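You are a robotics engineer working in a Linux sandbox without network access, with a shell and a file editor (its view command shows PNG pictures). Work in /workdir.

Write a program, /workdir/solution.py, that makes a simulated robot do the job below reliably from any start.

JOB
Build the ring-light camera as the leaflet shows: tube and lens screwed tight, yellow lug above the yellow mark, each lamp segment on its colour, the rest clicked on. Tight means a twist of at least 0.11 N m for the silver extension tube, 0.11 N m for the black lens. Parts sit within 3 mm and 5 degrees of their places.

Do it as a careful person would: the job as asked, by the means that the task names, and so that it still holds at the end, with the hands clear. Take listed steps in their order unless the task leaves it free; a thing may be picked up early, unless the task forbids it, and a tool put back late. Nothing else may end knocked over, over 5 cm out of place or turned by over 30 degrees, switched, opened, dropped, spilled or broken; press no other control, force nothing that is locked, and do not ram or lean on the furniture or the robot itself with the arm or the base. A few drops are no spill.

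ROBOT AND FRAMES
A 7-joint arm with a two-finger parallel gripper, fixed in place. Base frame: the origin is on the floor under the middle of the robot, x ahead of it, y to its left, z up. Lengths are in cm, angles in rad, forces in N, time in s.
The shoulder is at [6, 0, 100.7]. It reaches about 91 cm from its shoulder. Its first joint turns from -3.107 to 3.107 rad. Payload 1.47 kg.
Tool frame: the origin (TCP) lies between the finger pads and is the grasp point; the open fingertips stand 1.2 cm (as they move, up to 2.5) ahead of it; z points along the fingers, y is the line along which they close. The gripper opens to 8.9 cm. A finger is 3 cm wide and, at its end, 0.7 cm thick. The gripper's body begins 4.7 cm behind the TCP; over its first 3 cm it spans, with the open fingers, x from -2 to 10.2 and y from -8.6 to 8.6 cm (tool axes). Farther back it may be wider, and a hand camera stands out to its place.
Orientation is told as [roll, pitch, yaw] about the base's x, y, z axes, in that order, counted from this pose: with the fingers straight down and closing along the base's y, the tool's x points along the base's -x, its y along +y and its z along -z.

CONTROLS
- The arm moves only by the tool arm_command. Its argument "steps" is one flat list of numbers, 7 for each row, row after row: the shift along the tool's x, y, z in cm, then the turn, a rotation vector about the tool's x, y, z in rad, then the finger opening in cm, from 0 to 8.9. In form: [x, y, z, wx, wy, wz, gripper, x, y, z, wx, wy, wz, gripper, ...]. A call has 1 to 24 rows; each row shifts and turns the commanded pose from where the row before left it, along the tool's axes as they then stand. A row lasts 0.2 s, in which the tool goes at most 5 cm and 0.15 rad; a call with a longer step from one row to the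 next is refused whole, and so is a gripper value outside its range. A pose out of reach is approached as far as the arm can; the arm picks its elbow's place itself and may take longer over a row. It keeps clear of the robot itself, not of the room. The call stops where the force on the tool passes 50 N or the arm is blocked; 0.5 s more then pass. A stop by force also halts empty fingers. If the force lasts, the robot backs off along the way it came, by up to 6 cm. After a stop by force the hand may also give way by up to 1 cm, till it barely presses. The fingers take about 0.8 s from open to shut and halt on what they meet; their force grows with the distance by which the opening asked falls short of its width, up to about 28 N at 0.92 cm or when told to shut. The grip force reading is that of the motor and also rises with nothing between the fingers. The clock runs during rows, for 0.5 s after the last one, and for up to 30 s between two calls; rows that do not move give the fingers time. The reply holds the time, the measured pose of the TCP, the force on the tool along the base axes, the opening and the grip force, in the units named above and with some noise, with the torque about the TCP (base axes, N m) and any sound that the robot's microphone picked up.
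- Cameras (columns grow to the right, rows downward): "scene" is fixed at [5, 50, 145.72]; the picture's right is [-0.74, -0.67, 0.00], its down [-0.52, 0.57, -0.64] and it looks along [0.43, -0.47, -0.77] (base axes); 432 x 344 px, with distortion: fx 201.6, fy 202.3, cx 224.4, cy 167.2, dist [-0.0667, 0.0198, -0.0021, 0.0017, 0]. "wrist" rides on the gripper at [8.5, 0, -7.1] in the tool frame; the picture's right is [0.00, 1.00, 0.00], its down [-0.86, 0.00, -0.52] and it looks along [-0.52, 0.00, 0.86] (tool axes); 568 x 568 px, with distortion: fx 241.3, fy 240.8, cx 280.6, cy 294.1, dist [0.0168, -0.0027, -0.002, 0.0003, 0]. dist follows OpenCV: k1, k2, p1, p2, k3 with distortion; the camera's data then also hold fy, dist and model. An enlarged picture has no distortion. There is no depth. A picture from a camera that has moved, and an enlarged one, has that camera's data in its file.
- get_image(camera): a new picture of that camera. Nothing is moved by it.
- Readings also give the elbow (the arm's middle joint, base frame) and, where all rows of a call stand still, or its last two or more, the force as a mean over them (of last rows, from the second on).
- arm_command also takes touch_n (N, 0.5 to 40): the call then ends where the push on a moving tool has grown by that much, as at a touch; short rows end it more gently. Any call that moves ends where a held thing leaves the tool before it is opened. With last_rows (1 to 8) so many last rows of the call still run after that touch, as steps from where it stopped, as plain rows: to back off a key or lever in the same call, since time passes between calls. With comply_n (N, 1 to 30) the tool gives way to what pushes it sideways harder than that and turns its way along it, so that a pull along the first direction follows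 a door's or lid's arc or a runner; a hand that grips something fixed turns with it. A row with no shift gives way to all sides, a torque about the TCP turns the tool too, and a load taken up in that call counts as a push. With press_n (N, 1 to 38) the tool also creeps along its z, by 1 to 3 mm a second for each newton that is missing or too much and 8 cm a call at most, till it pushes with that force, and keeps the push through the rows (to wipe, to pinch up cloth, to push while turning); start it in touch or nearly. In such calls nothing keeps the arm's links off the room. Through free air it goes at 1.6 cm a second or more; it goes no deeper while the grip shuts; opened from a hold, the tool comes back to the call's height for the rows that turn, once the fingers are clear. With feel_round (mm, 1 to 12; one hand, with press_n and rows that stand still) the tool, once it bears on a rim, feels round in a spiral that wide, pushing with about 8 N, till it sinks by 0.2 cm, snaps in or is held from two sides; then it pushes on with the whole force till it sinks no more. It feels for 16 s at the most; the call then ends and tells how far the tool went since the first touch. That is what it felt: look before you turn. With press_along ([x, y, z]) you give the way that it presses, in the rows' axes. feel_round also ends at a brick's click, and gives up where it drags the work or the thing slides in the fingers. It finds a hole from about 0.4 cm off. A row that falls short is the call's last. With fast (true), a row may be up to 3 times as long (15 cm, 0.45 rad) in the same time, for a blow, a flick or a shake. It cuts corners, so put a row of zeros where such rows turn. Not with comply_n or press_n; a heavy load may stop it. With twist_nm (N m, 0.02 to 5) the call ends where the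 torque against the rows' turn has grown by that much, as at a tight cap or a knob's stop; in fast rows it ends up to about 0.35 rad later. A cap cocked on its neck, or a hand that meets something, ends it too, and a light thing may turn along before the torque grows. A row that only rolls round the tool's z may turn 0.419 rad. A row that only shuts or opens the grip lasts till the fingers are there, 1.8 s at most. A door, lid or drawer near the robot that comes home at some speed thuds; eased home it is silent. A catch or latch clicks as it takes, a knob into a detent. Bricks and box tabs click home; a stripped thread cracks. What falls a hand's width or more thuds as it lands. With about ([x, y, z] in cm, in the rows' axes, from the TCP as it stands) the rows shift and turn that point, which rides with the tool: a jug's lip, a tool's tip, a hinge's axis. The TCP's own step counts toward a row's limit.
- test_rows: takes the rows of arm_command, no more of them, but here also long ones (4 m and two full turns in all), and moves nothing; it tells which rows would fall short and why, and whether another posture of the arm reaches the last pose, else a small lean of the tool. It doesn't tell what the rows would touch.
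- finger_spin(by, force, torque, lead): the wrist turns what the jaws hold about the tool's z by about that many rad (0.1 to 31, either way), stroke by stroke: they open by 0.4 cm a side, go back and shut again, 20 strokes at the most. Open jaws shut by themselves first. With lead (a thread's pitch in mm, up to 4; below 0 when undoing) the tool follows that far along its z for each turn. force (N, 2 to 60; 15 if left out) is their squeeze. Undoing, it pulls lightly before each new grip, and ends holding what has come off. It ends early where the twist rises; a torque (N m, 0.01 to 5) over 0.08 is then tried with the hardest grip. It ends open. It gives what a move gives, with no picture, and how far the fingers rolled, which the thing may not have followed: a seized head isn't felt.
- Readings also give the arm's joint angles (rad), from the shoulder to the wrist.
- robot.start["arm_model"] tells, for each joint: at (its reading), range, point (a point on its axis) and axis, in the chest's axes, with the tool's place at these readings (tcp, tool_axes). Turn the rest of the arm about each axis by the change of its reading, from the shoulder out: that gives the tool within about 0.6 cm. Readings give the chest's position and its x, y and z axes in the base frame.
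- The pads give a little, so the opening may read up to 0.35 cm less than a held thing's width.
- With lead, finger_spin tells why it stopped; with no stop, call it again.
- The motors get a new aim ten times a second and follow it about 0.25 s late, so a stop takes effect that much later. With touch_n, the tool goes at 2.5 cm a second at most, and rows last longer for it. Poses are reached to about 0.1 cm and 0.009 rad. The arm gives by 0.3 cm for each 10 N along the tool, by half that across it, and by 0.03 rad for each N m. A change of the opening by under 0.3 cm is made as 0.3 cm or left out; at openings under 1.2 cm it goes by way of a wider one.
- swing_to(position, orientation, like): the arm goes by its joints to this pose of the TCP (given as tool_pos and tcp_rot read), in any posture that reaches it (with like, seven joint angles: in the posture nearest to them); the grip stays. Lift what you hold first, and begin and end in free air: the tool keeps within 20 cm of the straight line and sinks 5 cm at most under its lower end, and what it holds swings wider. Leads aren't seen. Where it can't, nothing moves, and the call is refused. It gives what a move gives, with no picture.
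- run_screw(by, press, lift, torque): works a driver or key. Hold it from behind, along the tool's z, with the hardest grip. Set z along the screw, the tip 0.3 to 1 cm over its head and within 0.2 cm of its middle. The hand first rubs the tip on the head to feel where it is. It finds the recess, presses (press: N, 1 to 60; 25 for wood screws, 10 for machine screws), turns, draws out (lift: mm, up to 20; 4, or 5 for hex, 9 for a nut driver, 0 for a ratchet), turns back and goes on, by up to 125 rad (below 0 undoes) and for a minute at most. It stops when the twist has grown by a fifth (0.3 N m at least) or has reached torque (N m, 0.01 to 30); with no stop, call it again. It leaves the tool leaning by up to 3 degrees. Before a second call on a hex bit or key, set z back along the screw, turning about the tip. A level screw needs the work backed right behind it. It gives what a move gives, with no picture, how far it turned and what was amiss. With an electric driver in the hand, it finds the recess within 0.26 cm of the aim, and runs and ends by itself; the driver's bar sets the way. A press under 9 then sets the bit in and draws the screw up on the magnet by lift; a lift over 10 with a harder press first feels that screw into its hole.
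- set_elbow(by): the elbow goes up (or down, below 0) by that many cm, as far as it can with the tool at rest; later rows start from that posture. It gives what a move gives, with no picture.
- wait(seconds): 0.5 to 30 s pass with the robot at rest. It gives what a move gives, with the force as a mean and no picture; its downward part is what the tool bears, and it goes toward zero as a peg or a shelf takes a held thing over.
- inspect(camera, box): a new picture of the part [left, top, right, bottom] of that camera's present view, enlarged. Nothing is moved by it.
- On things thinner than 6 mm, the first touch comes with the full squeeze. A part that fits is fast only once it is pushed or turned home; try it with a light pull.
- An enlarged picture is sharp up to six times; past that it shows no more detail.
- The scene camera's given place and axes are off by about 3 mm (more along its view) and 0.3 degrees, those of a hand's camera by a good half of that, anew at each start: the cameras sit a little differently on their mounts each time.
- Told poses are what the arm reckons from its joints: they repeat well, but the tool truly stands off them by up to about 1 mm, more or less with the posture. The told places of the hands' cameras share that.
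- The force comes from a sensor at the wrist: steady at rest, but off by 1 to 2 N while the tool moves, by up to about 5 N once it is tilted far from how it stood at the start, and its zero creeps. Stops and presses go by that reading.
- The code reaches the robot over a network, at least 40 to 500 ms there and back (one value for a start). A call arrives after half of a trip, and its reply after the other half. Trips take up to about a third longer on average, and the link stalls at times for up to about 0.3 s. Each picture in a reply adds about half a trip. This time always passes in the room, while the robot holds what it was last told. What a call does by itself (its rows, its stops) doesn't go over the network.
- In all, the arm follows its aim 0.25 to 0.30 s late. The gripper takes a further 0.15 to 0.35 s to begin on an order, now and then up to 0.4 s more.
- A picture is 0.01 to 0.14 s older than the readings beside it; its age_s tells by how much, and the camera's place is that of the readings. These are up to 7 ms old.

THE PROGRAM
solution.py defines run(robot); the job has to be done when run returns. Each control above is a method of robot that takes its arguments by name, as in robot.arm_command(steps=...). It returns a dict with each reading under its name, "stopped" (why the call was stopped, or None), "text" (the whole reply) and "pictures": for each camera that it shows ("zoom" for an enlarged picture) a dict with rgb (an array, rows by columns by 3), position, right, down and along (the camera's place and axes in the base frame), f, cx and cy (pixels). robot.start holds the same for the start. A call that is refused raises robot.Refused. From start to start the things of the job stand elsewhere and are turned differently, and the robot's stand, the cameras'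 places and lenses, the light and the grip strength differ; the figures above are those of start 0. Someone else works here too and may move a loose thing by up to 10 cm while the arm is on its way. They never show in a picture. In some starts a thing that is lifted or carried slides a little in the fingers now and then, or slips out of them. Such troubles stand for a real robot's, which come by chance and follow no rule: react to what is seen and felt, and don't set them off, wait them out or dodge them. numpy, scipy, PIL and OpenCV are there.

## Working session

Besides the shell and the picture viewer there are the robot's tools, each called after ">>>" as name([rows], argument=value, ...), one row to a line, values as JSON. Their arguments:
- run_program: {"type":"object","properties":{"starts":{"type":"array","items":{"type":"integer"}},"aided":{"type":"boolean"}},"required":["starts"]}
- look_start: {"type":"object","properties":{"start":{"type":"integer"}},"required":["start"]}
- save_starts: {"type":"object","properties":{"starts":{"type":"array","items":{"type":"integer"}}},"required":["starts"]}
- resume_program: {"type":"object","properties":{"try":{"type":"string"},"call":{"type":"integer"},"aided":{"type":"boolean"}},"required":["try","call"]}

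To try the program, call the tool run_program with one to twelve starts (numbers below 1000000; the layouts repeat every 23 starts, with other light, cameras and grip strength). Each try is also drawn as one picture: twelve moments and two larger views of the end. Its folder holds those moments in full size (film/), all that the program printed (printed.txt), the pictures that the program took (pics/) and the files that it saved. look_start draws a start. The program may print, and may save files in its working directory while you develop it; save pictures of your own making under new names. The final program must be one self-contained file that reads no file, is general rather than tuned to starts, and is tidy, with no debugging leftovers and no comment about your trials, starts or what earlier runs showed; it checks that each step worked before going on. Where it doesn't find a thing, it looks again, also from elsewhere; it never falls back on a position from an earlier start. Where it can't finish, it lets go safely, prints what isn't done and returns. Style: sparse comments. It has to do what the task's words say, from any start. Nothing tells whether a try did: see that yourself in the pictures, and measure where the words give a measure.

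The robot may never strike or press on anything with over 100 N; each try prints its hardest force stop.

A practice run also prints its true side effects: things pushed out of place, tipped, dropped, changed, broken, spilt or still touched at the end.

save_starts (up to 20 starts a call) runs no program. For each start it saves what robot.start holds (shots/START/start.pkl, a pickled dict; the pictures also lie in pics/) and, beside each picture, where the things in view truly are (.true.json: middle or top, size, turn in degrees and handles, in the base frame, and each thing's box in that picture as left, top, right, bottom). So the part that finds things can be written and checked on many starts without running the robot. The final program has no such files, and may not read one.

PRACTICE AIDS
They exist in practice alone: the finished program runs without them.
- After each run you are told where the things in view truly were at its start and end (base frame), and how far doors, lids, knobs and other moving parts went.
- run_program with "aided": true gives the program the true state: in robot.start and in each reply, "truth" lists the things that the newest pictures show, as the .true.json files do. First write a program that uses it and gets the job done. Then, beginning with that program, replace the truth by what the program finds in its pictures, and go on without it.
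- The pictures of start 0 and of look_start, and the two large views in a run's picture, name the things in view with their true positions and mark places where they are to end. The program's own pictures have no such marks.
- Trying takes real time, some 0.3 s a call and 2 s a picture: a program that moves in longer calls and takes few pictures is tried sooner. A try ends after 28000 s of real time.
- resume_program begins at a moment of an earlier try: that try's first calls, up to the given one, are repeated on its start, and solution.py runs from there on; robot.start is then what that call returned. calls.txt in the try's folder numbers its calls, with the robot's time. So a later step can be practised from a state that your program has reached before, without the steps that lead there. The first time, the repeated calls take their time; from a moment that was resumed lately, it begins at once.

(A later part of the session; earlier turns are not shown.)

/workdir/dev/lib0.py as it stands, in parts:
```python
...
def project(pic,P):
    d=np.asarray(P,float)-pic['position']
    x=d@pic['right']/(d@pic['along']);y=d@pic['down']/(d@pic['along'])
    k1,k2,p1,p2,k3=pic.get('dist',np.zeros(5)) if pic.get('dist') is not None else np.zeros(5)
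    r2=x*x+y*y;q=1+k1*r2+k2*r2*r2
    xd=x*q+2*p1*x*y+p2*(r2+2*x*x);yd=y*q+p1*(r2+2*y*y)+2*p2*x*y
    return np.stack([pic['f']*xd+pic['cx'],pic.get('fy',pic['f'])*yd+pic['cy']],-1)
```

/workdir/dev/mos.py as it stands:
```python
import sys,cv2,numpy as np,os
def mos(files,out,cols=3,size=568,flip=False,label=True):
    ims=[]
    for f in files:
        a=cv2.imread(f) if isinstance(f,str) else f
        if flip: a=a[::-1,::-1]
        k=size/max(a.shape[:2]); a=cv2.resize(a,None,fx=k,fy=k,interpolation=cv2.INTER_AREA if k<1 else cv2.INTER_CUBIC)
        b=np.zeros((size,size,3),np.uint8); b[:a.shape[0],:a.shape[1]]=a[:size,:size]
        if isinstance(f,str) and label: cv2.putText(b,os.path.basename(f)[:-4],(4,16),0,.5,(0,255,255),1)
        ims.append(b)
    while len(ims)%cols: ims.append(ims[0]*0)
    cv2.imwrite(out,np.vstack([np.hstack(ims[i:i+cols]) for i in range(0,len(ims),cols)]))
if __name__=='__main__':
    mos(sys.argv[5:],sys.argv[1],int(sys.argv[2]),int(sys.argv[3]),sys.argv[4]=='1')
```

View /workdir/dev/a.png

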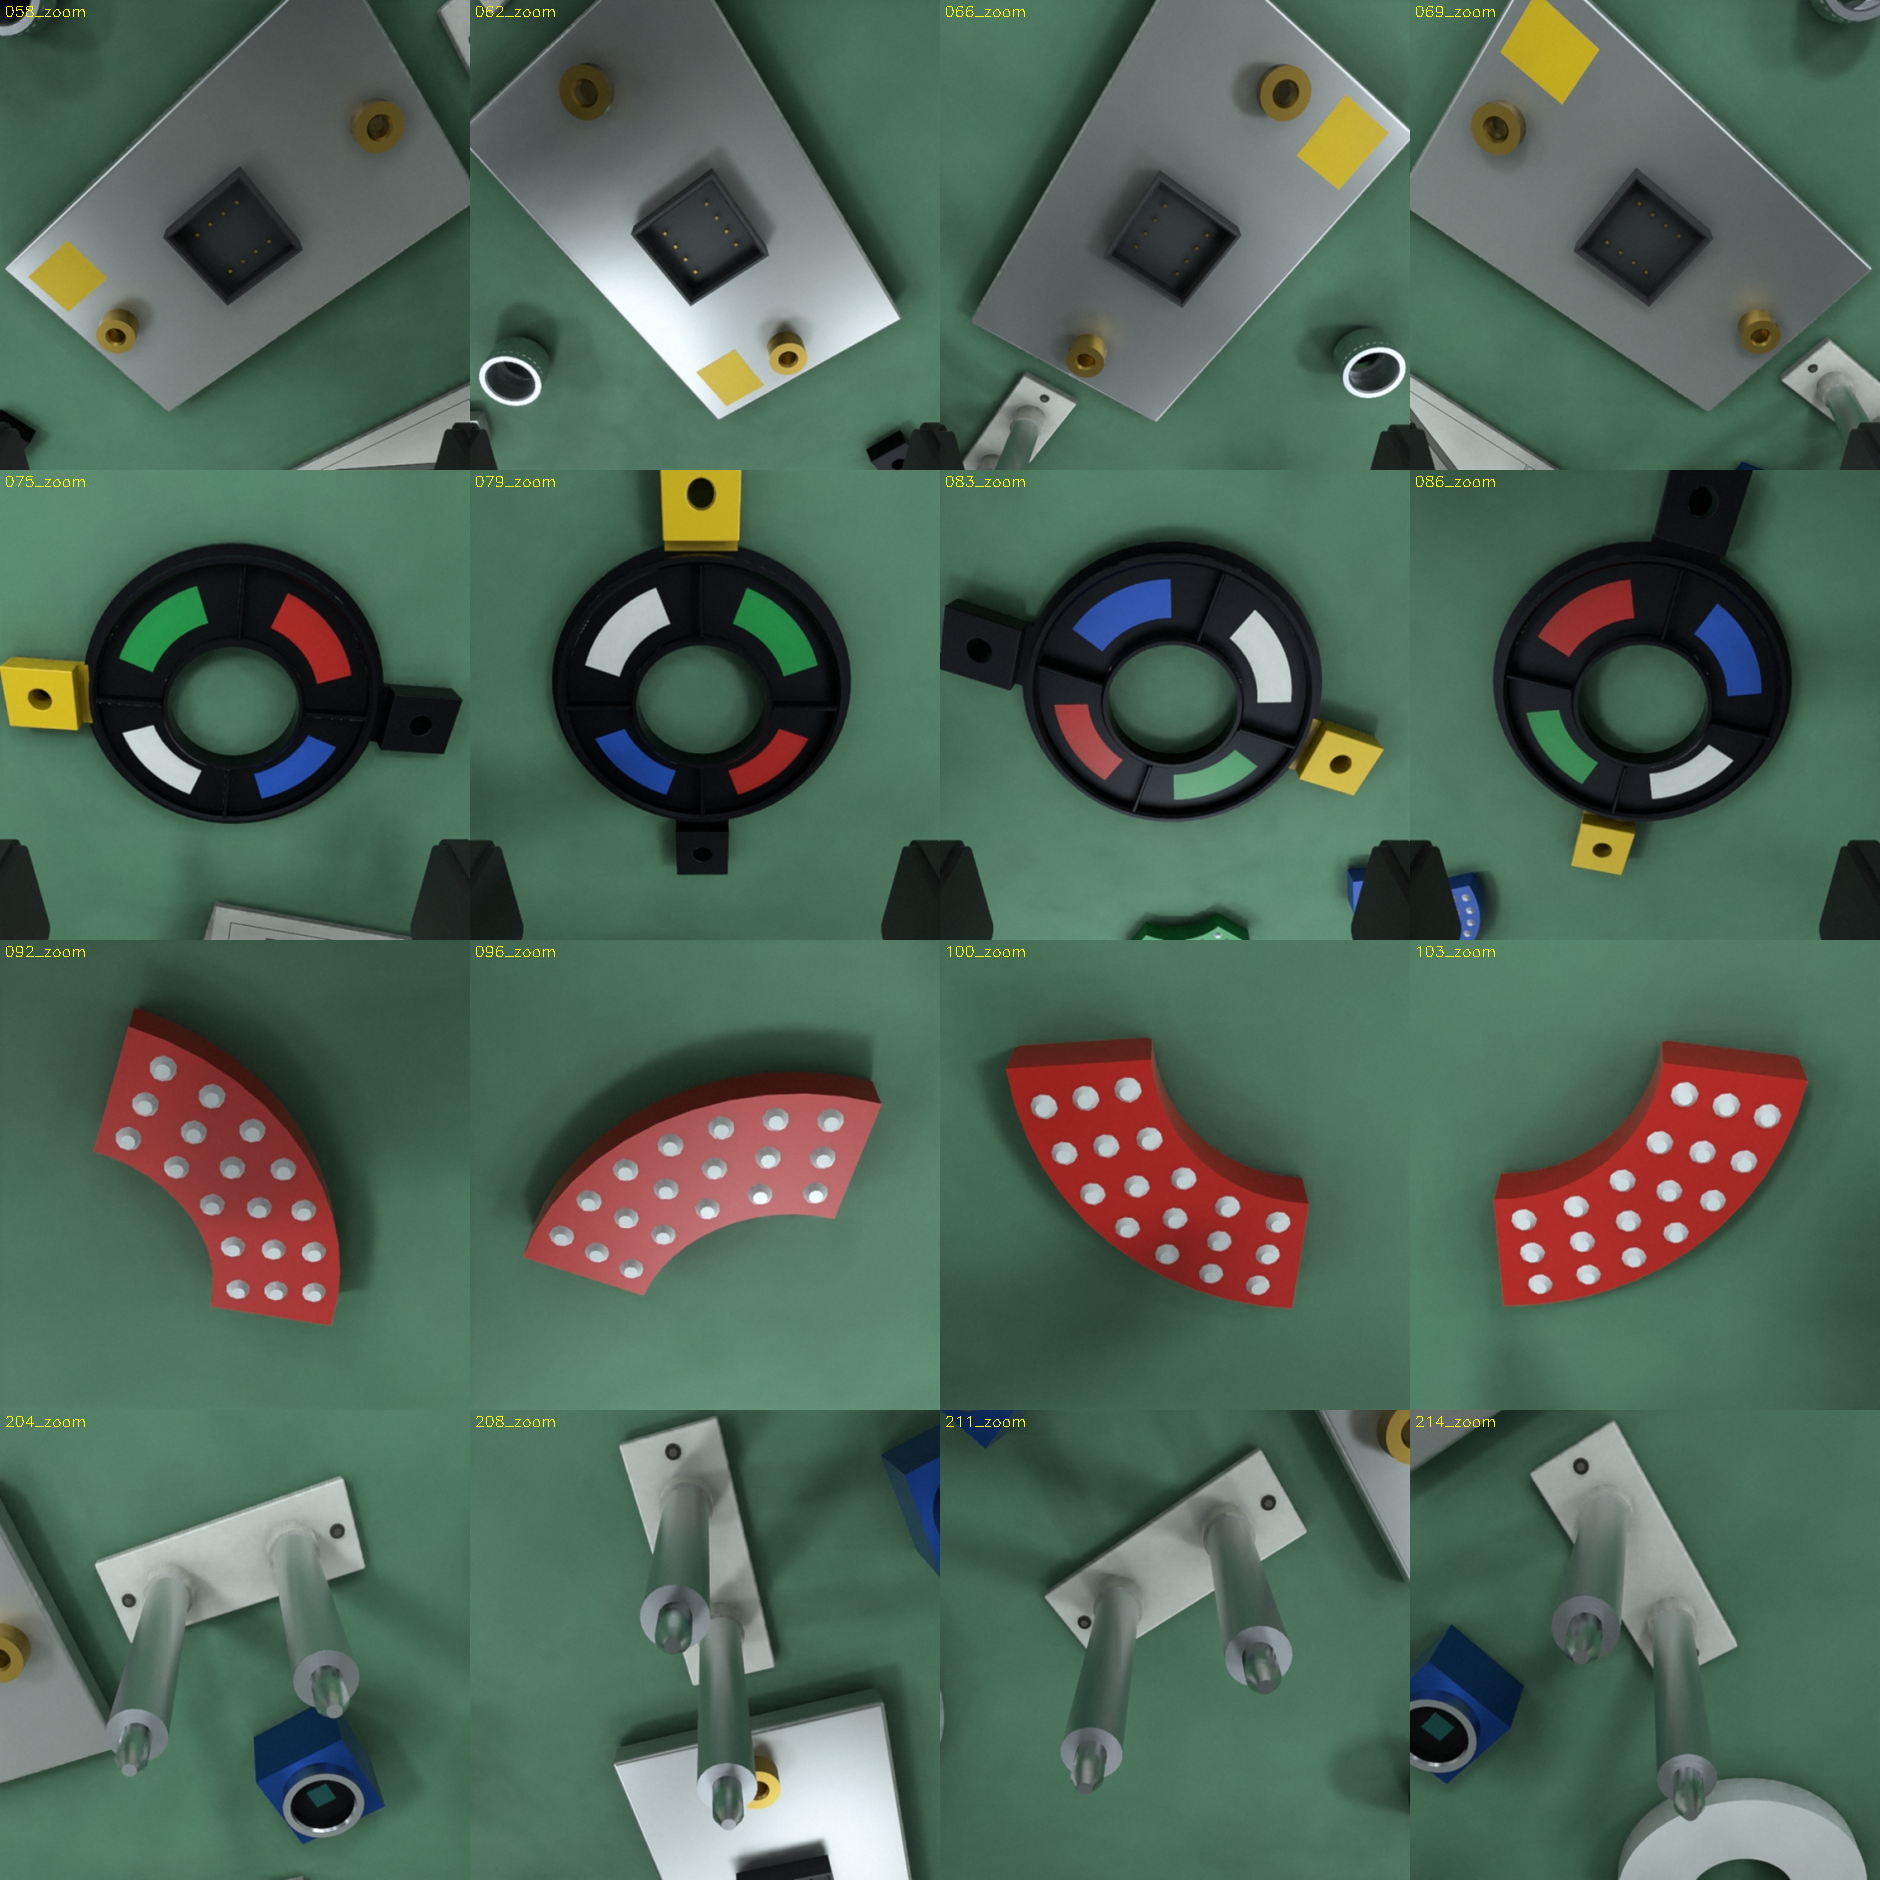

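```bash
cd /workdir; cat > dev/t1.py <<'E'
import pickle,numpy as np,cv2,sys
sys.path.insert(0,'dev')
from lib0 import *
from mos import mos
X=[]
for s in range(23):
    d=pickle.load(open(f'shots/{s}/start.pkl','rb'));w=d['pictures']['wrist'];m=d['arm_model']
    Ch=np.array(d['chest axes']).T
    R=Ch@np.array(m['tool_axes']).T; p=np.array(d['tool_pos'])
    X.append([*(R.T@(w['position']-p)),*(R.T@w['right']),*(R.T@w['along']),w['f'],w['fy'],w['cx'],w['cy'],*w['dist'][:2]])
np.set_printoptions(precision=4,suppress=True,linewidth=200)
print(np.mean(X,0));print(np.std(X,0))
L=pickle.load(open('runs/006_start21/log.pkl','rb'))
def ortho(pic,c,yaw,z,half,n=900):
    g=(np.arange(n)-n/2+.5)*2*half/n
    x,y=np.meshgrid(g,-g);cs,sn=np.cos(yaw),np.sin(yaw)
    P=np.stack([c[0]+cs*x-sn*y,c[1]+sn*x+cs*y,0*x+z],-1)
    uv=project(pic,P).astype(np.float32)
    im=cv2.remap(pic['rgb'][:,:,::-1].copy(),uv[...,0],uv[...,1],cv2.INTER_CUBIC)
    im=(255*(im/255.)**.55).astype(np.uint8)
    for k in range(-int(half),int(half)+1):
        u=int(n/2+k*n/2/half)
        for j in range(-int(half),int(half)+1):
            cv2.circle(im,(u,int(n/2+j*n/2/half)),1 if (k and j) else 2,(255,0,255),-1)
    return im
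B=[l for l in L if l['tag']=='base'];H=[l for l in L if l['tag']=='housing']
mos([ortho(B[0]['pic'],(52.6,.7),np.radians(-89),75.6,10.5),ortho(H[2]['pic'],(54.8,-27.1),np.radians(-84),74.5,10)],'dev/a.png',2,900)
E
python3 dev/t1.py
```

```text
[  8.4963  -0.0055  -7.071    0.0002   1.       0.      -0.517    0.       0.856  241.3    240.8    280.6    294.1      0.0168  -0.0027]
[0.0473 0.0481 0.0185 0.0009 0.     0.0008 0.0006 0.0009 0.0004 0.     0.     0.     0.     0.     0.    ]
```

View /workdir/dev/a.png

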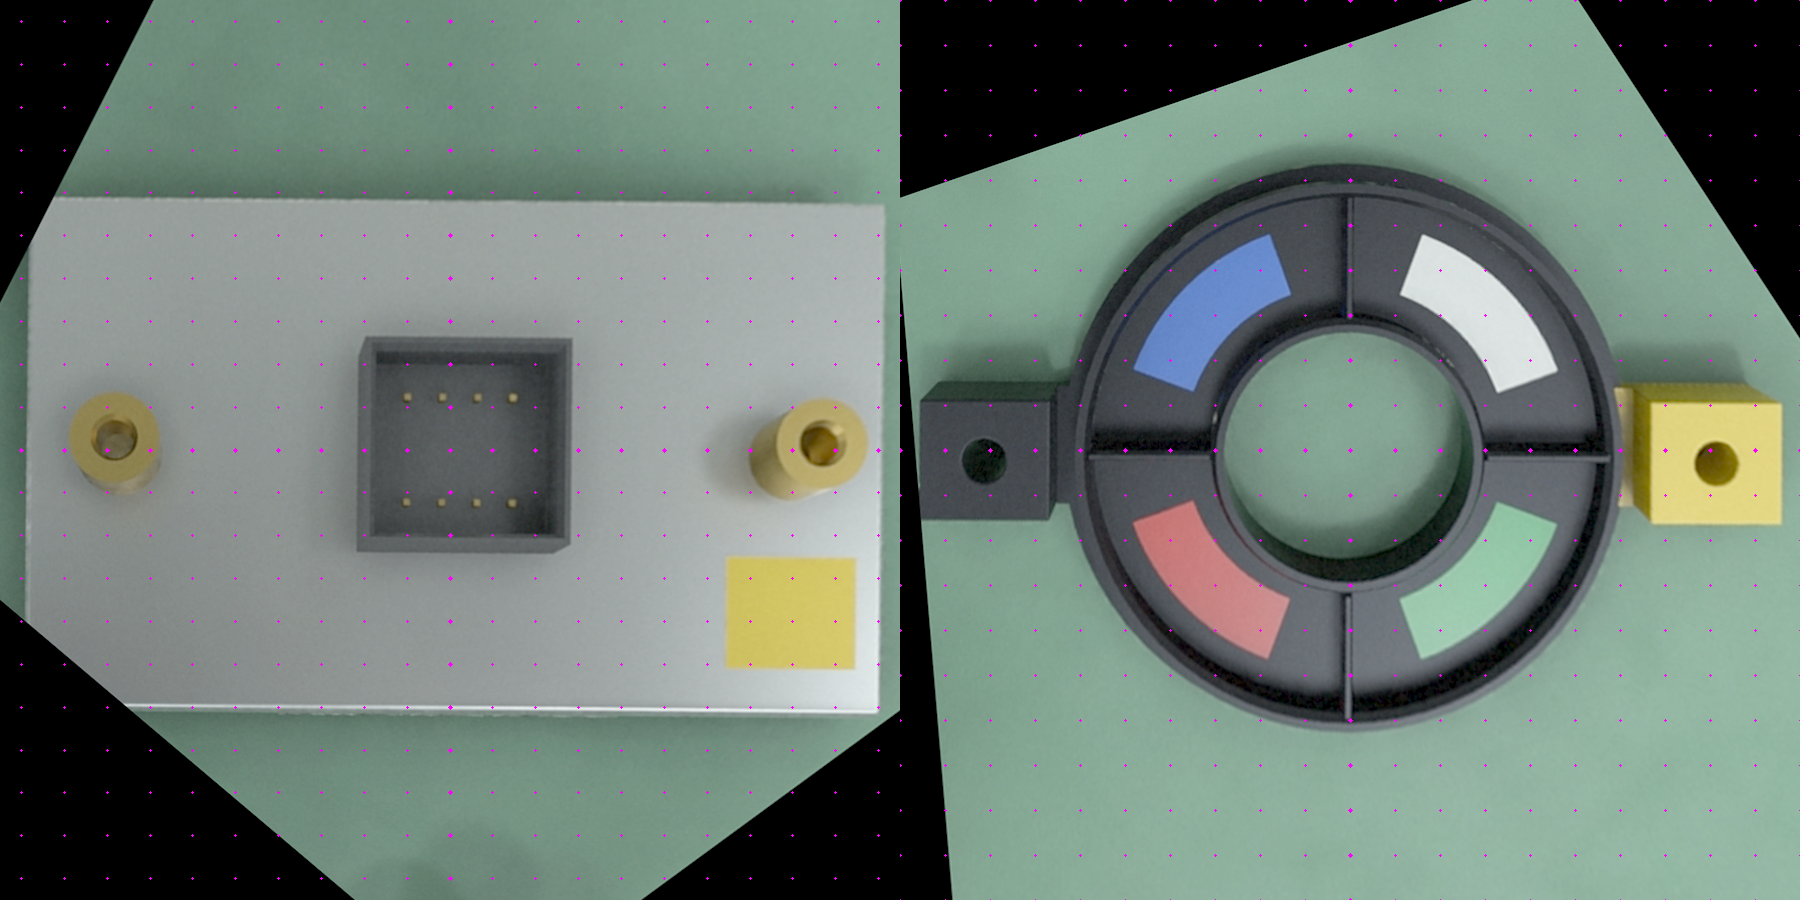

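```bash
cd /workdir; mkdir -p src; cat > src/a_geometry.py <<'E'
import cv2
import numpy as np
from scipy.spatial.transform import Rotation

PI = np.pi
UP = np.array([0.0, 0.0, 1.0])
DOWNWARD = np.diag([-1.0, 1.0, -1.0])


# ---------------------------------------------------------------- geometry (cm, rad)

def rotation(vector):
    return cv2.Rodrigues(np.array(vector, float))[0]


def rotvec(matrix):
    return Rotation.from_matrix(matrix).as_rotvec()


def frame(place=(0, 0, 0), axes=None):
    out = np.eye(4)
    out[:3, 3] = place
    if axes is not None:
        out[:3, :3] = axes
    return out


def flat(x, y, z, yaw=0.0):
    return frame((x, y, z), rotation((0, 0, yaw)))


def inverse(pose):
    return frame(-pose[:3, :3].T @ pose[:3, 3], pose[:3, :3].T)


def carry(pose, points):
    return np.asarray(points, float) @ pose[:3, :3].T + pose[:3, 3]


def shifted(pose, by):
    return frame(pose[:3, 3] + by, pose[:3, :3])


def nudged(pose, six, pivot=(0, 0, 0)):
    """Shift and turn a pose in its own axes, about a pivot of its own."""
    turn = rotation(six[3:])
    return pose @ frame(np.asarray(six[:3]) + pivot - turn @ pivot, turn)


def wrap(angle, period=2 * PI):
    return (angle + period / 2) % period - period / 2


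def yaw_of(pose):
    return np.arctan2(pose[1, 0], pose[0, 0])


def tilt_of(pose):
    return np.arccos(np.clip(pose[2, 2], -1, 1))


def length(vector):
    return np.linalg.norm(vector, axis=-1)


def unit(vector):
    return vector / np.maximum(length(vector), 1e-9)[..., None]
E
cat > src/b_shapes.py <<'E'
# ---------------------------------------------------------------- shapes

class Box:
    def __init__(self, x0, x1, y0, y1, z0, z1):
        self.low, self.high = np.array([x0, y0, z0]), np.array([x1, y1, z1])

    def gap(self, points):
        """Signed distance, below zero inside."""
        out = np.maximum(self.low - points, points - self.high)
        return length(np.maximum(out, 0)) + np.minimum(out.max(-1), 0)


class Ring:
    def __init__(self, inner, outer, z0, z1, x=0.0, half_angle=None):
        self.inner, self.outer, self.z0, self.z1 = inner, outer, z0, z1
        self.x, self.half_angle = x, half_angle

    def gap(self, points):
        x, y, z = points[..., 0] - self.x, points[..., 1], points[..., 2]
        r = np.hypot(x, y)
        side = np.maximum(r - self.outer, self.inner - r) if self.inner else r - self.outer
        if self.half_angle:
            side = np.maximum(side, np.abs(y) * np.cos(self.half_angle) - x * np.sin(self.half_angle))
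        tall = np.maximum(self.z0 - z, z - self.z1)
        return np.hypot(np.maximum(side, 0), np.maximum(tall, 0)) + np.minimum(np.maximum(side, tall), 0)


def spread(size):
    count = max(3, int(size / 0.16))
    return (np.arange(count) + 0.5) / count


def line(start, end):
    """An edge is rows of a point and the tangent there."""
    start, end = np.array(start, float), np.array(end, float)
    points = start + spread(length(end - start))[:, None] * (end - start)
    return np.hstack([points, np.tile(unit(end - start), (len(points), 1))])


def arc(r, z, x=0.0, first=-PI, last=PI):
    a = first + spread(max(r, 0.8) * (last - first)) * (last - first)
    return np.stack([x + r * np.cos(a), r * np.sin(a), 0 * a + z, -np.sin(a), np.cos(a), 0 * a], 1)


def rectangle(x0, x1, y0, y1, z):
    corners = [(x0, y0, z), (x1, y0, z), (x1, y1, z), (x0, y1, z)]
    return [line(corners[i - 1], corners[i]) for i in range(4)]


def sector(inner, outer, first, last, z, x=0.0):
    ends = [line((x + inner * np.cos(a), inner * np.sin(a), z), (x + outer * np.cos(a), outer * np.sin(a), z))
            for a in (first, last)]
    return [arc(inner, z, x, first, last), arc(outer, z, x, first, last)] + ends


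class Shape:
    """Solids for sight lines and clearance; edges and barrels (radius, from z, to z) for fitting."""

    def __init__(self, solids, edges=(), barrels=(), radius=0.0, height=0.0, period=0.0):
        self.solids, self.barrels = solids, barrels
        self.edges = np.vstack(edges) if len(edges) else np.zeros((0, 6))
        self.radius, self.height, self.period = radius, height, period

    def gap(self, points):
        return np.min([solid.gap(points) for solid in self.solids], 0)

    def outline(self, eye):
        rows = [self.edges]
        away, towards = np.hypot(eye[0], eye[1]), np.arctan2(eye[1], eye[0])
        for r, z0, z1 in self.barrels:
            if away > 1.5 * r:
                for a in (towards + np.arccos(r / away), towards - np.arccos(r / away)):
                    x, y = r * np.cos(a), r * np.sin(a)
                    rows.append(line((x, y, z0), (x, y, z1)))
        return np.vstack(rows)
E
cat > src/d_fit.py <<'E'
# ---------------------------------------------------------------- fitting edges to pictures

SIGHT_STEPS = np.concatenate([np.arange(0.06, 1.5, 0.1), np.arange(1.5, 16, 0.3)])


def sample(image, uv):
    """Bilinear values at any array of pixel places."""
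    flat_uv = uv.reshape(-1, 2).astype(np.float32)
    count = len(flat_uv)
    grid = np.resize(flat_uv, (-(-count // 2048), 2048, 2)) if count else np.zeros((1, 1, 2), np.float32)
    out = cv2.remap(image, grid, None, cv2.INTER_LINEAR)
    return out.reshape(-1, *image.shape[2:])[:count].reshape(*uv.shape[:-1], *image.shape[2:])


class View:
    """An undistorted picture, with the pose of its camera and the bodies that may hide things in it."""

    def __init__(self, picture, pose, blockers=()):
        self.rgb = picture["rgb"].astype(np.float32)
        self.f, self.middle = picture["f"], np.array([picture["cx"], picture["cy"]])
        self.pose, self.blockers = pose, list(blockers)
        self.slopes = {}

    def project(self, points):
        local = carry(inverse(self.pose), points)
        return self.f * local[..., :2] / np.maximum(local[..., 2:], 0.1) + self.middle

    def scale_at(self, point):
        return self.f / max(carry(inverse(self.pose), point)[2], 1.0)

    def frames(self, uv, border=4):
        return ((uv >= border) & (uv < np.array(self.rgb.shape[1::-1]) - border)).all(-1)

    def sees(self, points, bodies=()):
        rays = points[:, None] + unit(self.pose[:3, 3] - points)[:, None] * SIGHT_STEPS[:, None]
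        clear = self.frames(self.project(points))
        for shape, pose in [*self.blockers, *bodies]:
            clear[clear] = shape.gap(carry(inverse(pose), rays[clear])).min(1) > -0.012
        return clear

    def edge_strength(self, uv, normal, blur):
        """Colour slope across an edge, less what runs along it."""
        blur = 2 ** (round(2 * np.log2(max(blur, 1.0))) / 2)
        if blur not in self.slopes:
            soft = cv2.GaussianBlur(self.rgb, (0, 0), blur)
            self.slopes[blur] = [cv2.Sobel(soft, cv2.CV_32F, i, 1 - i, scale=blur / 8) for i in (1, 0)]
        gx, gy = (sample(slope, uv) for slope in self.slopes[blur])
        nx, ny = normal[..., :1].astype(np.float32), normal[..., 1:].astype(np.float32)
        return np.maximum(length(gx * nx + gy * ny) - 1.5 * length(gx * ny - gy * nx), 0)

    def edges_of(self, shape, pose):
        rows = shape.outline(carry(inverse(pose), self.pose[:3, 3]))
        return rows[self.sees(carry(pose, rows[:, :3]), [(shape, pose)])]

    def trace(self, rows, pose):
        uv = self.project(carry(pose, rows[:, :3]))
        tangent = unit(self.project(carry(pose, rows[:, :3] + 0.01 * rows[:, 3:])) - uv)
        return uv, tangent[:, ::-1] * [1, -1]

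    def nearest_edges(self, uv, normal, reach):
        """How far along each normal the likeliest edge lies; NaN where there is none."""
        step = max(0.5, reach / 10)
        offsets = np.arange(-int(2 * reach / step) - 2, int(2 * reach / step) + 3) * step
        strength = self.edge_strength(uv[:, None] + offsets[:, None] * normal[:, None], normal[:, None], reach / 4)
        before, here, after = strength[:, :-2], strength[:, 1:-1], strength[:, 2:]
        peak = (here > before) & (here >= after) & (here > 1.3)
        merit = peak * here / (here + 8) * np.exp(-0.5 * (offsets[1:-1] / reach) ** 2)
        best = np.arange(len(uv)), merit.argmax(1)
        bend = np.minimum(before[best] + after[best] - 2 * here[best], -1e-6)
        found = offsets[1:-1][best[1]] + step * 0.5 * (before[best] - after[best]) / bend
        return np.where(merit[best] > 0, found, np.nan), here[best]
E
cat > dev/common.py <<'E'
import glob,sys,pickle,json,os
sys.path.insert(0,'/workdir/dev')
for f in sorted(glob.glob('/workdir/src/*.py')): exec(compile(open(f).read(),f,'exec'))
from mos import mos
np.set_printoptions(precision=3,suppress=True,linewidth=200)
def told(pic):
    A=np.stack([pic['right'],pic['down'],pic['along']],1);u,_,v=np.linalg.svd(A)
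    return frame(pic['position'],u@v)
def draw(view,items,k=1.5,gamma=.7):
    im=(255*(view.rgb[:,:,::-1]/255)**gamma).astype(np.uint8)
    im=cv2.resize(im,None,fx=k,fy=k,interpolation=cv2.INTER_CUBIC)
    for shape,pose in items:
        rows=view.edges_of(shape,pose)
        if not len(rows): continue
        uv,n=view.trace(rows,pose); d,_=view.nearest_edges(uv,n,1.5)
        for p,e in zip(uv,d): cv2.circle(im,tuple(int(x) for x in np.round(((p+.5)*k-.5)*8)),9,(0,255,255) if abs(e)<1.5 else (255,0,255),-1,cv2.LINE_AA,3)
    return im
E
cat > dev/dims.py <<'E'
from common import *
from scipy.optimize import least_squares
L=pickle.load(open('runs/006_start21/log.pkl','rb'))
D=np.radians
def cat(l): return np.vstack(l)
def radial(r0,r1,a,z,x=0,flip=False):
    p,q=(x+r0*np.cos(a),r0*np.sin(a),z),(x+r1*np.cos(a),r1*np.sin(a),z)
    return line(q,p) if flip else line(p,q)
Q=[D(45+90*i) for i in range(4)]
SX=-3.9
M={
'base':(flat(52.6,.7,74,D(-89.4)),[Box(-10,10,-6,6,0,1.6),Ring(.4,1,1.6,2.8,7.8),Ring(.4,1,1.6,2.8,-7.8),Box(-2.3,2.3,-2.3,2.3,1.6,2.75)],
  dict(plate=cat(rectangle(-10,10,-6,6,1.6)),**{f'mark{i}':e for i,e in enumerate(rectangle(6.4,9.4,-5.1,-2.5,1.62))},sock=cat(rectangle(-2.3,2.3,-2.3,2.3,2.75)),sockin=cat(rectangle(-2.1,2.1,-2.1,2.1,2.75)),sockfoot=cat(rectangle(-2.3,2.3,-2.3,2.3,1.6)),bush=cat([arc(1,2.8,7.8),arc(1,2.8,-7.8)]),hole=cat([arc(.5,2.8,7.8),arc(.5,2.8,-7.8)]))),
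'housing':(flat(54.8,-27.1,74,D(-84)),[Ring(2.7,6.3,0,.5),Ring(5.7,5.9,0,.85),Ring(2.7,2.9,0,.85),Box(6.4,9.2,-1.3,1.3,0,1.2),Box(-9.2,-6.4,-1.3,1.3,0,1.2)],
  dict(pin=cat([arc(3.7,.52,0,a-D(25),a+D(25)) for a in Q]),pout=cat([arc(5.1,.52,0,a-D(25),a+D(25)) for a in Q]),pend=cat([radial(3.7,5.1,a+s*D(25),.52,0,s>0) for a in Q for s in(-1,1)]),
  out0=arc(6.3,0),out1=arc(6.3,.5),in0=arc(2.7,0),in1=arc(2.7,.85),wall_o=arc(5.95,.85),wall_i=arc(5.72,.85),iwall=arc(2.95,.85),lug=cat(rectangle(6.4,9.2,-1.3,1.3,1.2)+rectangle(-9.2,-6.4,-1.3,1.3,1.2)),hole=arc(.46,1.2,7.8))),
'red':(flat(37.5,-16.2,74,D(53)),[Ring(3.1,5.5,0,.8,SX,D(41.5))],dict(i=arc(3.1,.8,SX,-D(41.5),D(41.5)),o=arc(5.5,.8,SX,-D(41.5),D(41.5)),e=cat([radial(3.1,5.5,s*D(41.5),.8,SX,s>0) for s in(-1,1)]),o0=arc(5.5,0,SX,-D(41.5),D(41.5)),i0=arc(3.1,0,SX,-D(41.5),D(41.5)))),
'tube':(flat(39.4,.2,74),[Ring(1.25,1.6,.6,2.4)],dict(o=arc(1.6,2.4),i=arc(1.33,2.4),i2=arc(1.25,2.32),low=arc(1.6,.6))),
'lens':(flat(35.9,13.2,74),[Ring(0,1.88,.6,4.4)],dict(glass=arc(1.4,4.6),o=arc(1.88,4.45),low=arc(1.9,.6),white=arc(1.92,2.))),
'filter':(flat(35.1,44.4,74),[Ring(0,2.3,0,1.2)],dict(o=arc(2.3,1.2),i=arc(1.65,1.2),low=arc(2.3,0))),
'diffuser':(flat(56.7,35.1,74),[Ring(2.7,6.3,0,1.7)],dict(o=arc(6.3,1.7),i=arc(2.7,1.7),low=arc(6.3,0),ilow=arc(2.7,.7))),
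'camera':(flat(62.2,18.7,74,D(-77)),[Box(-2,2,-2,2,0,3.6),Ring(0,1.6,3.6,4.4)],dict(top=cat(rectangle(-2,2,-2,2,3.6)),low=cat(rectangle(-2,2,-2,2,0)),o=arc(1.6,4.4),i=arc(1.33,4.4))),
'pillars':(flat(52.6,20.5,74.7),[Ring(0,.8,1.2,11.2),Ring(0,.4,11.2,12.2)],dict(sh=arc(.8,11.2),tip=arc(.18,12.4))),
}
if len(sys.argv)>2: exec(sys.argv[2])
X=np.zeros(6)
def solve(names,free_x):
    global X
    st={n:dict(pose=M[n][0],ed={k:v.copy() for k,v in M[n][2].items()},off={k:np.zeros(2) for k in M[n][2]},dv=np.zeros((4,3)),views=[(View(l['pic'],told(l['pic'])),told(l['pic'])) for l in L if l['tag']==n]) for n in names}
    for it,reach in enumerate([14,12,10,8,6,5,4,4,3,3,2,2,1.5,1.5]):
        rowsJ=[];res=[];W=[];col=6;idx={};tags=[]
        for n in names: idx[n]=col;col+=3+12+2*len(st[n]['ed'])
        prior=np.zeros(col);cur=np.zeros(col);prior[:6]=np.array([1/.3]*3+[1/.005]*3) if free_x else 1e6;cur[:6]=X if free_x else 0
        for n in names:
            s=st[n];c=idx[n];prior[c:c+3]=1;prior[c+3:c+15]=1/.002;cur[c+3:c+15]=s['dv'].ravel()
            for vi,(v,T) in enumerate(s['views']):
                T=shifted(T,s['dv'][vi]);v.pose=nudged(T,X)
                for ki,(k,e) in enumerate(s['ed'].items()):
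                    prior[c+15+2*ki:c+17+2*ki]=1e4 if it<3 else 10;cur[c+15+2*ki:c+17+2*ki]=s['off'][k]
                    vis=v.sees(carry(s['pose'],e[:,:3]),[(Shape(M[n][1]),s['pose'])])
                    e=e[vis].copy()
                    if not len(e):continue
                    hn=np.cross(e[:,3:],UP);e[:,:3]+=s['off'][k][0]*hn+s['off'][k][1]*UP
                    uv,nn=v.trace(e,s['pose']);d,g=v.nearest_edges(uv,nn,reach);ok=~np.isnan(d)
                    J=np.zeros((len(e),col));P=carry(s['pose'],e[:,:3]);h=1e-4
                    f=lambda P:((v.project(P)-uv)*nn).sum(1)/h
                    for i in range(6):
                        v.pose=nudged(T,X+h*np.eye(6)[i]);J[:,i]=f(P)
                    v.pose=nudged(T,X)
                    for j,i in enumerate((0,1,5)):J[:,c+j]=f(carry(nudged(s['pose'],h*np.eye(6)[i]),e[:,:3]))
                    for i in range(3):J[:,c+3+3*vi+i]=f(P-h*np.eye(3)[i])
                    J[:,c+15+2*ki]=f(carry(s['pose'],e[:,:3]+h*hn));J[:,c+16+2*ki]=f(P+h*UP)
                    rowsJ.append(J[ok]);res.append(d[ok]);W.append((g/(g+5)/(1+(2*d/reach)**2))[ok]);tags+=[(n,k)]*ok.sum()
        J=np.vstack(rowsJ);r=np.concatenate(res);w=np.concatenate(W)
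        dx=np.linalg.solve(J.T@(J*w[:,None])+np.diag(prior**2),J.T@(w*r)-prior**2*cur)
        X=X+dx[:6]
        for n in names:
            s=st[n];c=idx[n];s['pose']=nudged(s['pose'],np.array([dx[c],dx[c+1],0,0,0,dx[c+2]]));s['dv']+=dx[c+3:c+15].reshape(4,3)
            for ki,k in enumerate(s['ed']):s['off'][k]+=dx[c+15+2*ki:c+17+2*ki]
    print('X',X[:3],X[3:]*1000)
    for n in names:
        s=st[n];print(n,s['pose'][:3,3],np.degrees(yaw_of(s['pose'])).round(2),'dv',np.abs(s['dv']).max().round(3))
        print('   ',end='')
        for k in s['ed']:
            m=np.array([t==(n,k) for t in tags]);print(k,s['off'][k],f"in{(abs(r[m])<1).sum()}/{m.sum()};",end=' ')
        print()
        s['im']=[]
        for v,_ in s['views']:
            E=[]
            for k,e in s['ed'].items():
                e=e.copy();e[:,:3]+=s['off'][k][0]*np.cross(e[:,3:],UP)+s['off'][k][1]*UP;E.append(e)
            s['im'].append(draw(v,[(Shape(M[n][1],E),s['pose'])]))
    return st
st=solve(['base','housing','filter'],True)
for n in('red','tube','lens','diffuser','camera','pillars'): st.update(solve([n],False))
mos([st[n]['im'][int(sys.argv[1])] for n in st],'dev/a.png',3,600)
E
python3 dev/dims.py 0
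```

```text
X [0.023 0.024 0.144] [ 1.405  5.789 -3.439]
base [52.62   0.667 74.   ] -89.21 dv 0.002
   plate [-0.042 -0.139] in1301/1394; mark0 [ 0.096 -0.033] in59/60; mark1 [-0.184 -0.035] in63/64; mark2 [-0.091 -0.036] in56/56; mark3 [ 0.185 -0.03 ] in68/69; sock [-0.113  0.239] in390/426; sockin [0.087 0.24 ] in386/413; sockfoot [-0.015 -0.053] in211/212; bush [-0.007 -0.039] in292/304; hole [ 0.026 -0.02 ] in222/239; 
housing [ 54.86  -27.137  74.   ] -83.92 dv 0.009
   pin [-0.118 -0.164] in320/320; pout [-0.085 -0.147] in432/432; pend [ 0.02  -0.154] in225/248; out0 [-0.032  0.134] in225/243; out1 [-0.024 -0.144] in757/939; in0 [ 0.001 -0.05 ] in230/250; in1 [-0.001  0.081] in380/418; wall_o [-0.021  0.044] in564/813; wall_i [0.008 0.312] in548/876; iwall [-0.251  0.081] in416/453; lug [-0.01  -0.073] in388/447; hole [ 0.005 -0.055] in121/124; 
filter [35.153 44.305 74.   ] 154.04 dv 0.007
   o [-0.001  0.02 ] in354/360; i [-0.01   0.021] in253/256; low [-0.001  0.027] in146/156; 
X [0.023 0.024 0.144] [ 1.406  5.789 -3.439]
red [ 37.531 -16.304  74.   ] 53.3 dv 0.003
   i [-0.04   0.228] in112/112; o [0.031 0.225] in196/196; e [0.007 0.23 ] in120/120; o0 [0.034 0.094] in83/86; i0 [-0.04   0.073] in56/58; 
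X [0.023 0.024 0.144] [ 1.406  5.788 -3.439]
tube [39.457  0.173 74.   ] -115.31 dv 0.009
   o [0.05  0.043] in233/248; i [0.035 0.045] in194/195; i2 [0.034 0.015] in118/129; low [ 0.054 -0.151] in98/109; 
X [0.023 0.024 0.144] [ 1.406  5.789 -3.439]
lens [35.988 13.133 74.   ] -4.53 dv 0.007
   glass [0.045 0.042] in178/216; o [-0.048  0.182] in139/251; low [ 0.047 -0.066] in109/140; white [0.055 0.198] in115/146; 
X [0.023 0.024 0.144] [ 1.407  5.788 -3.439]
diffuser [56.738 35.077 74.   ] -116.24 dv 0.005
   o [-0.022  0.024] in973/988; i [-0.014  0.026] in419/424; low [-0.027 -0.004] in235/247; ilow [-0.009 -0.017] in246/249; 
X [0.023 0.024 0.144] [ 1.407  5.787 -3.439]
camera [62.284 18.654 74.   ] -76.51 dv 0.01
   top [0.005 0.009] in361/385; low [-0.     0.089] in171/174; o [0.053 0.012] in244/248; i [0.034 0.021] in185/202; 
X [0.023 0.024 0.144] [ 1.407  5.787 -3.439]
pillars [52.663 20.404 74.7  ] 4.16 dv 0.001
   sh [ 0.001 -0.323] in88/104; tip [-0.004 -0.009] in72/93; 
```

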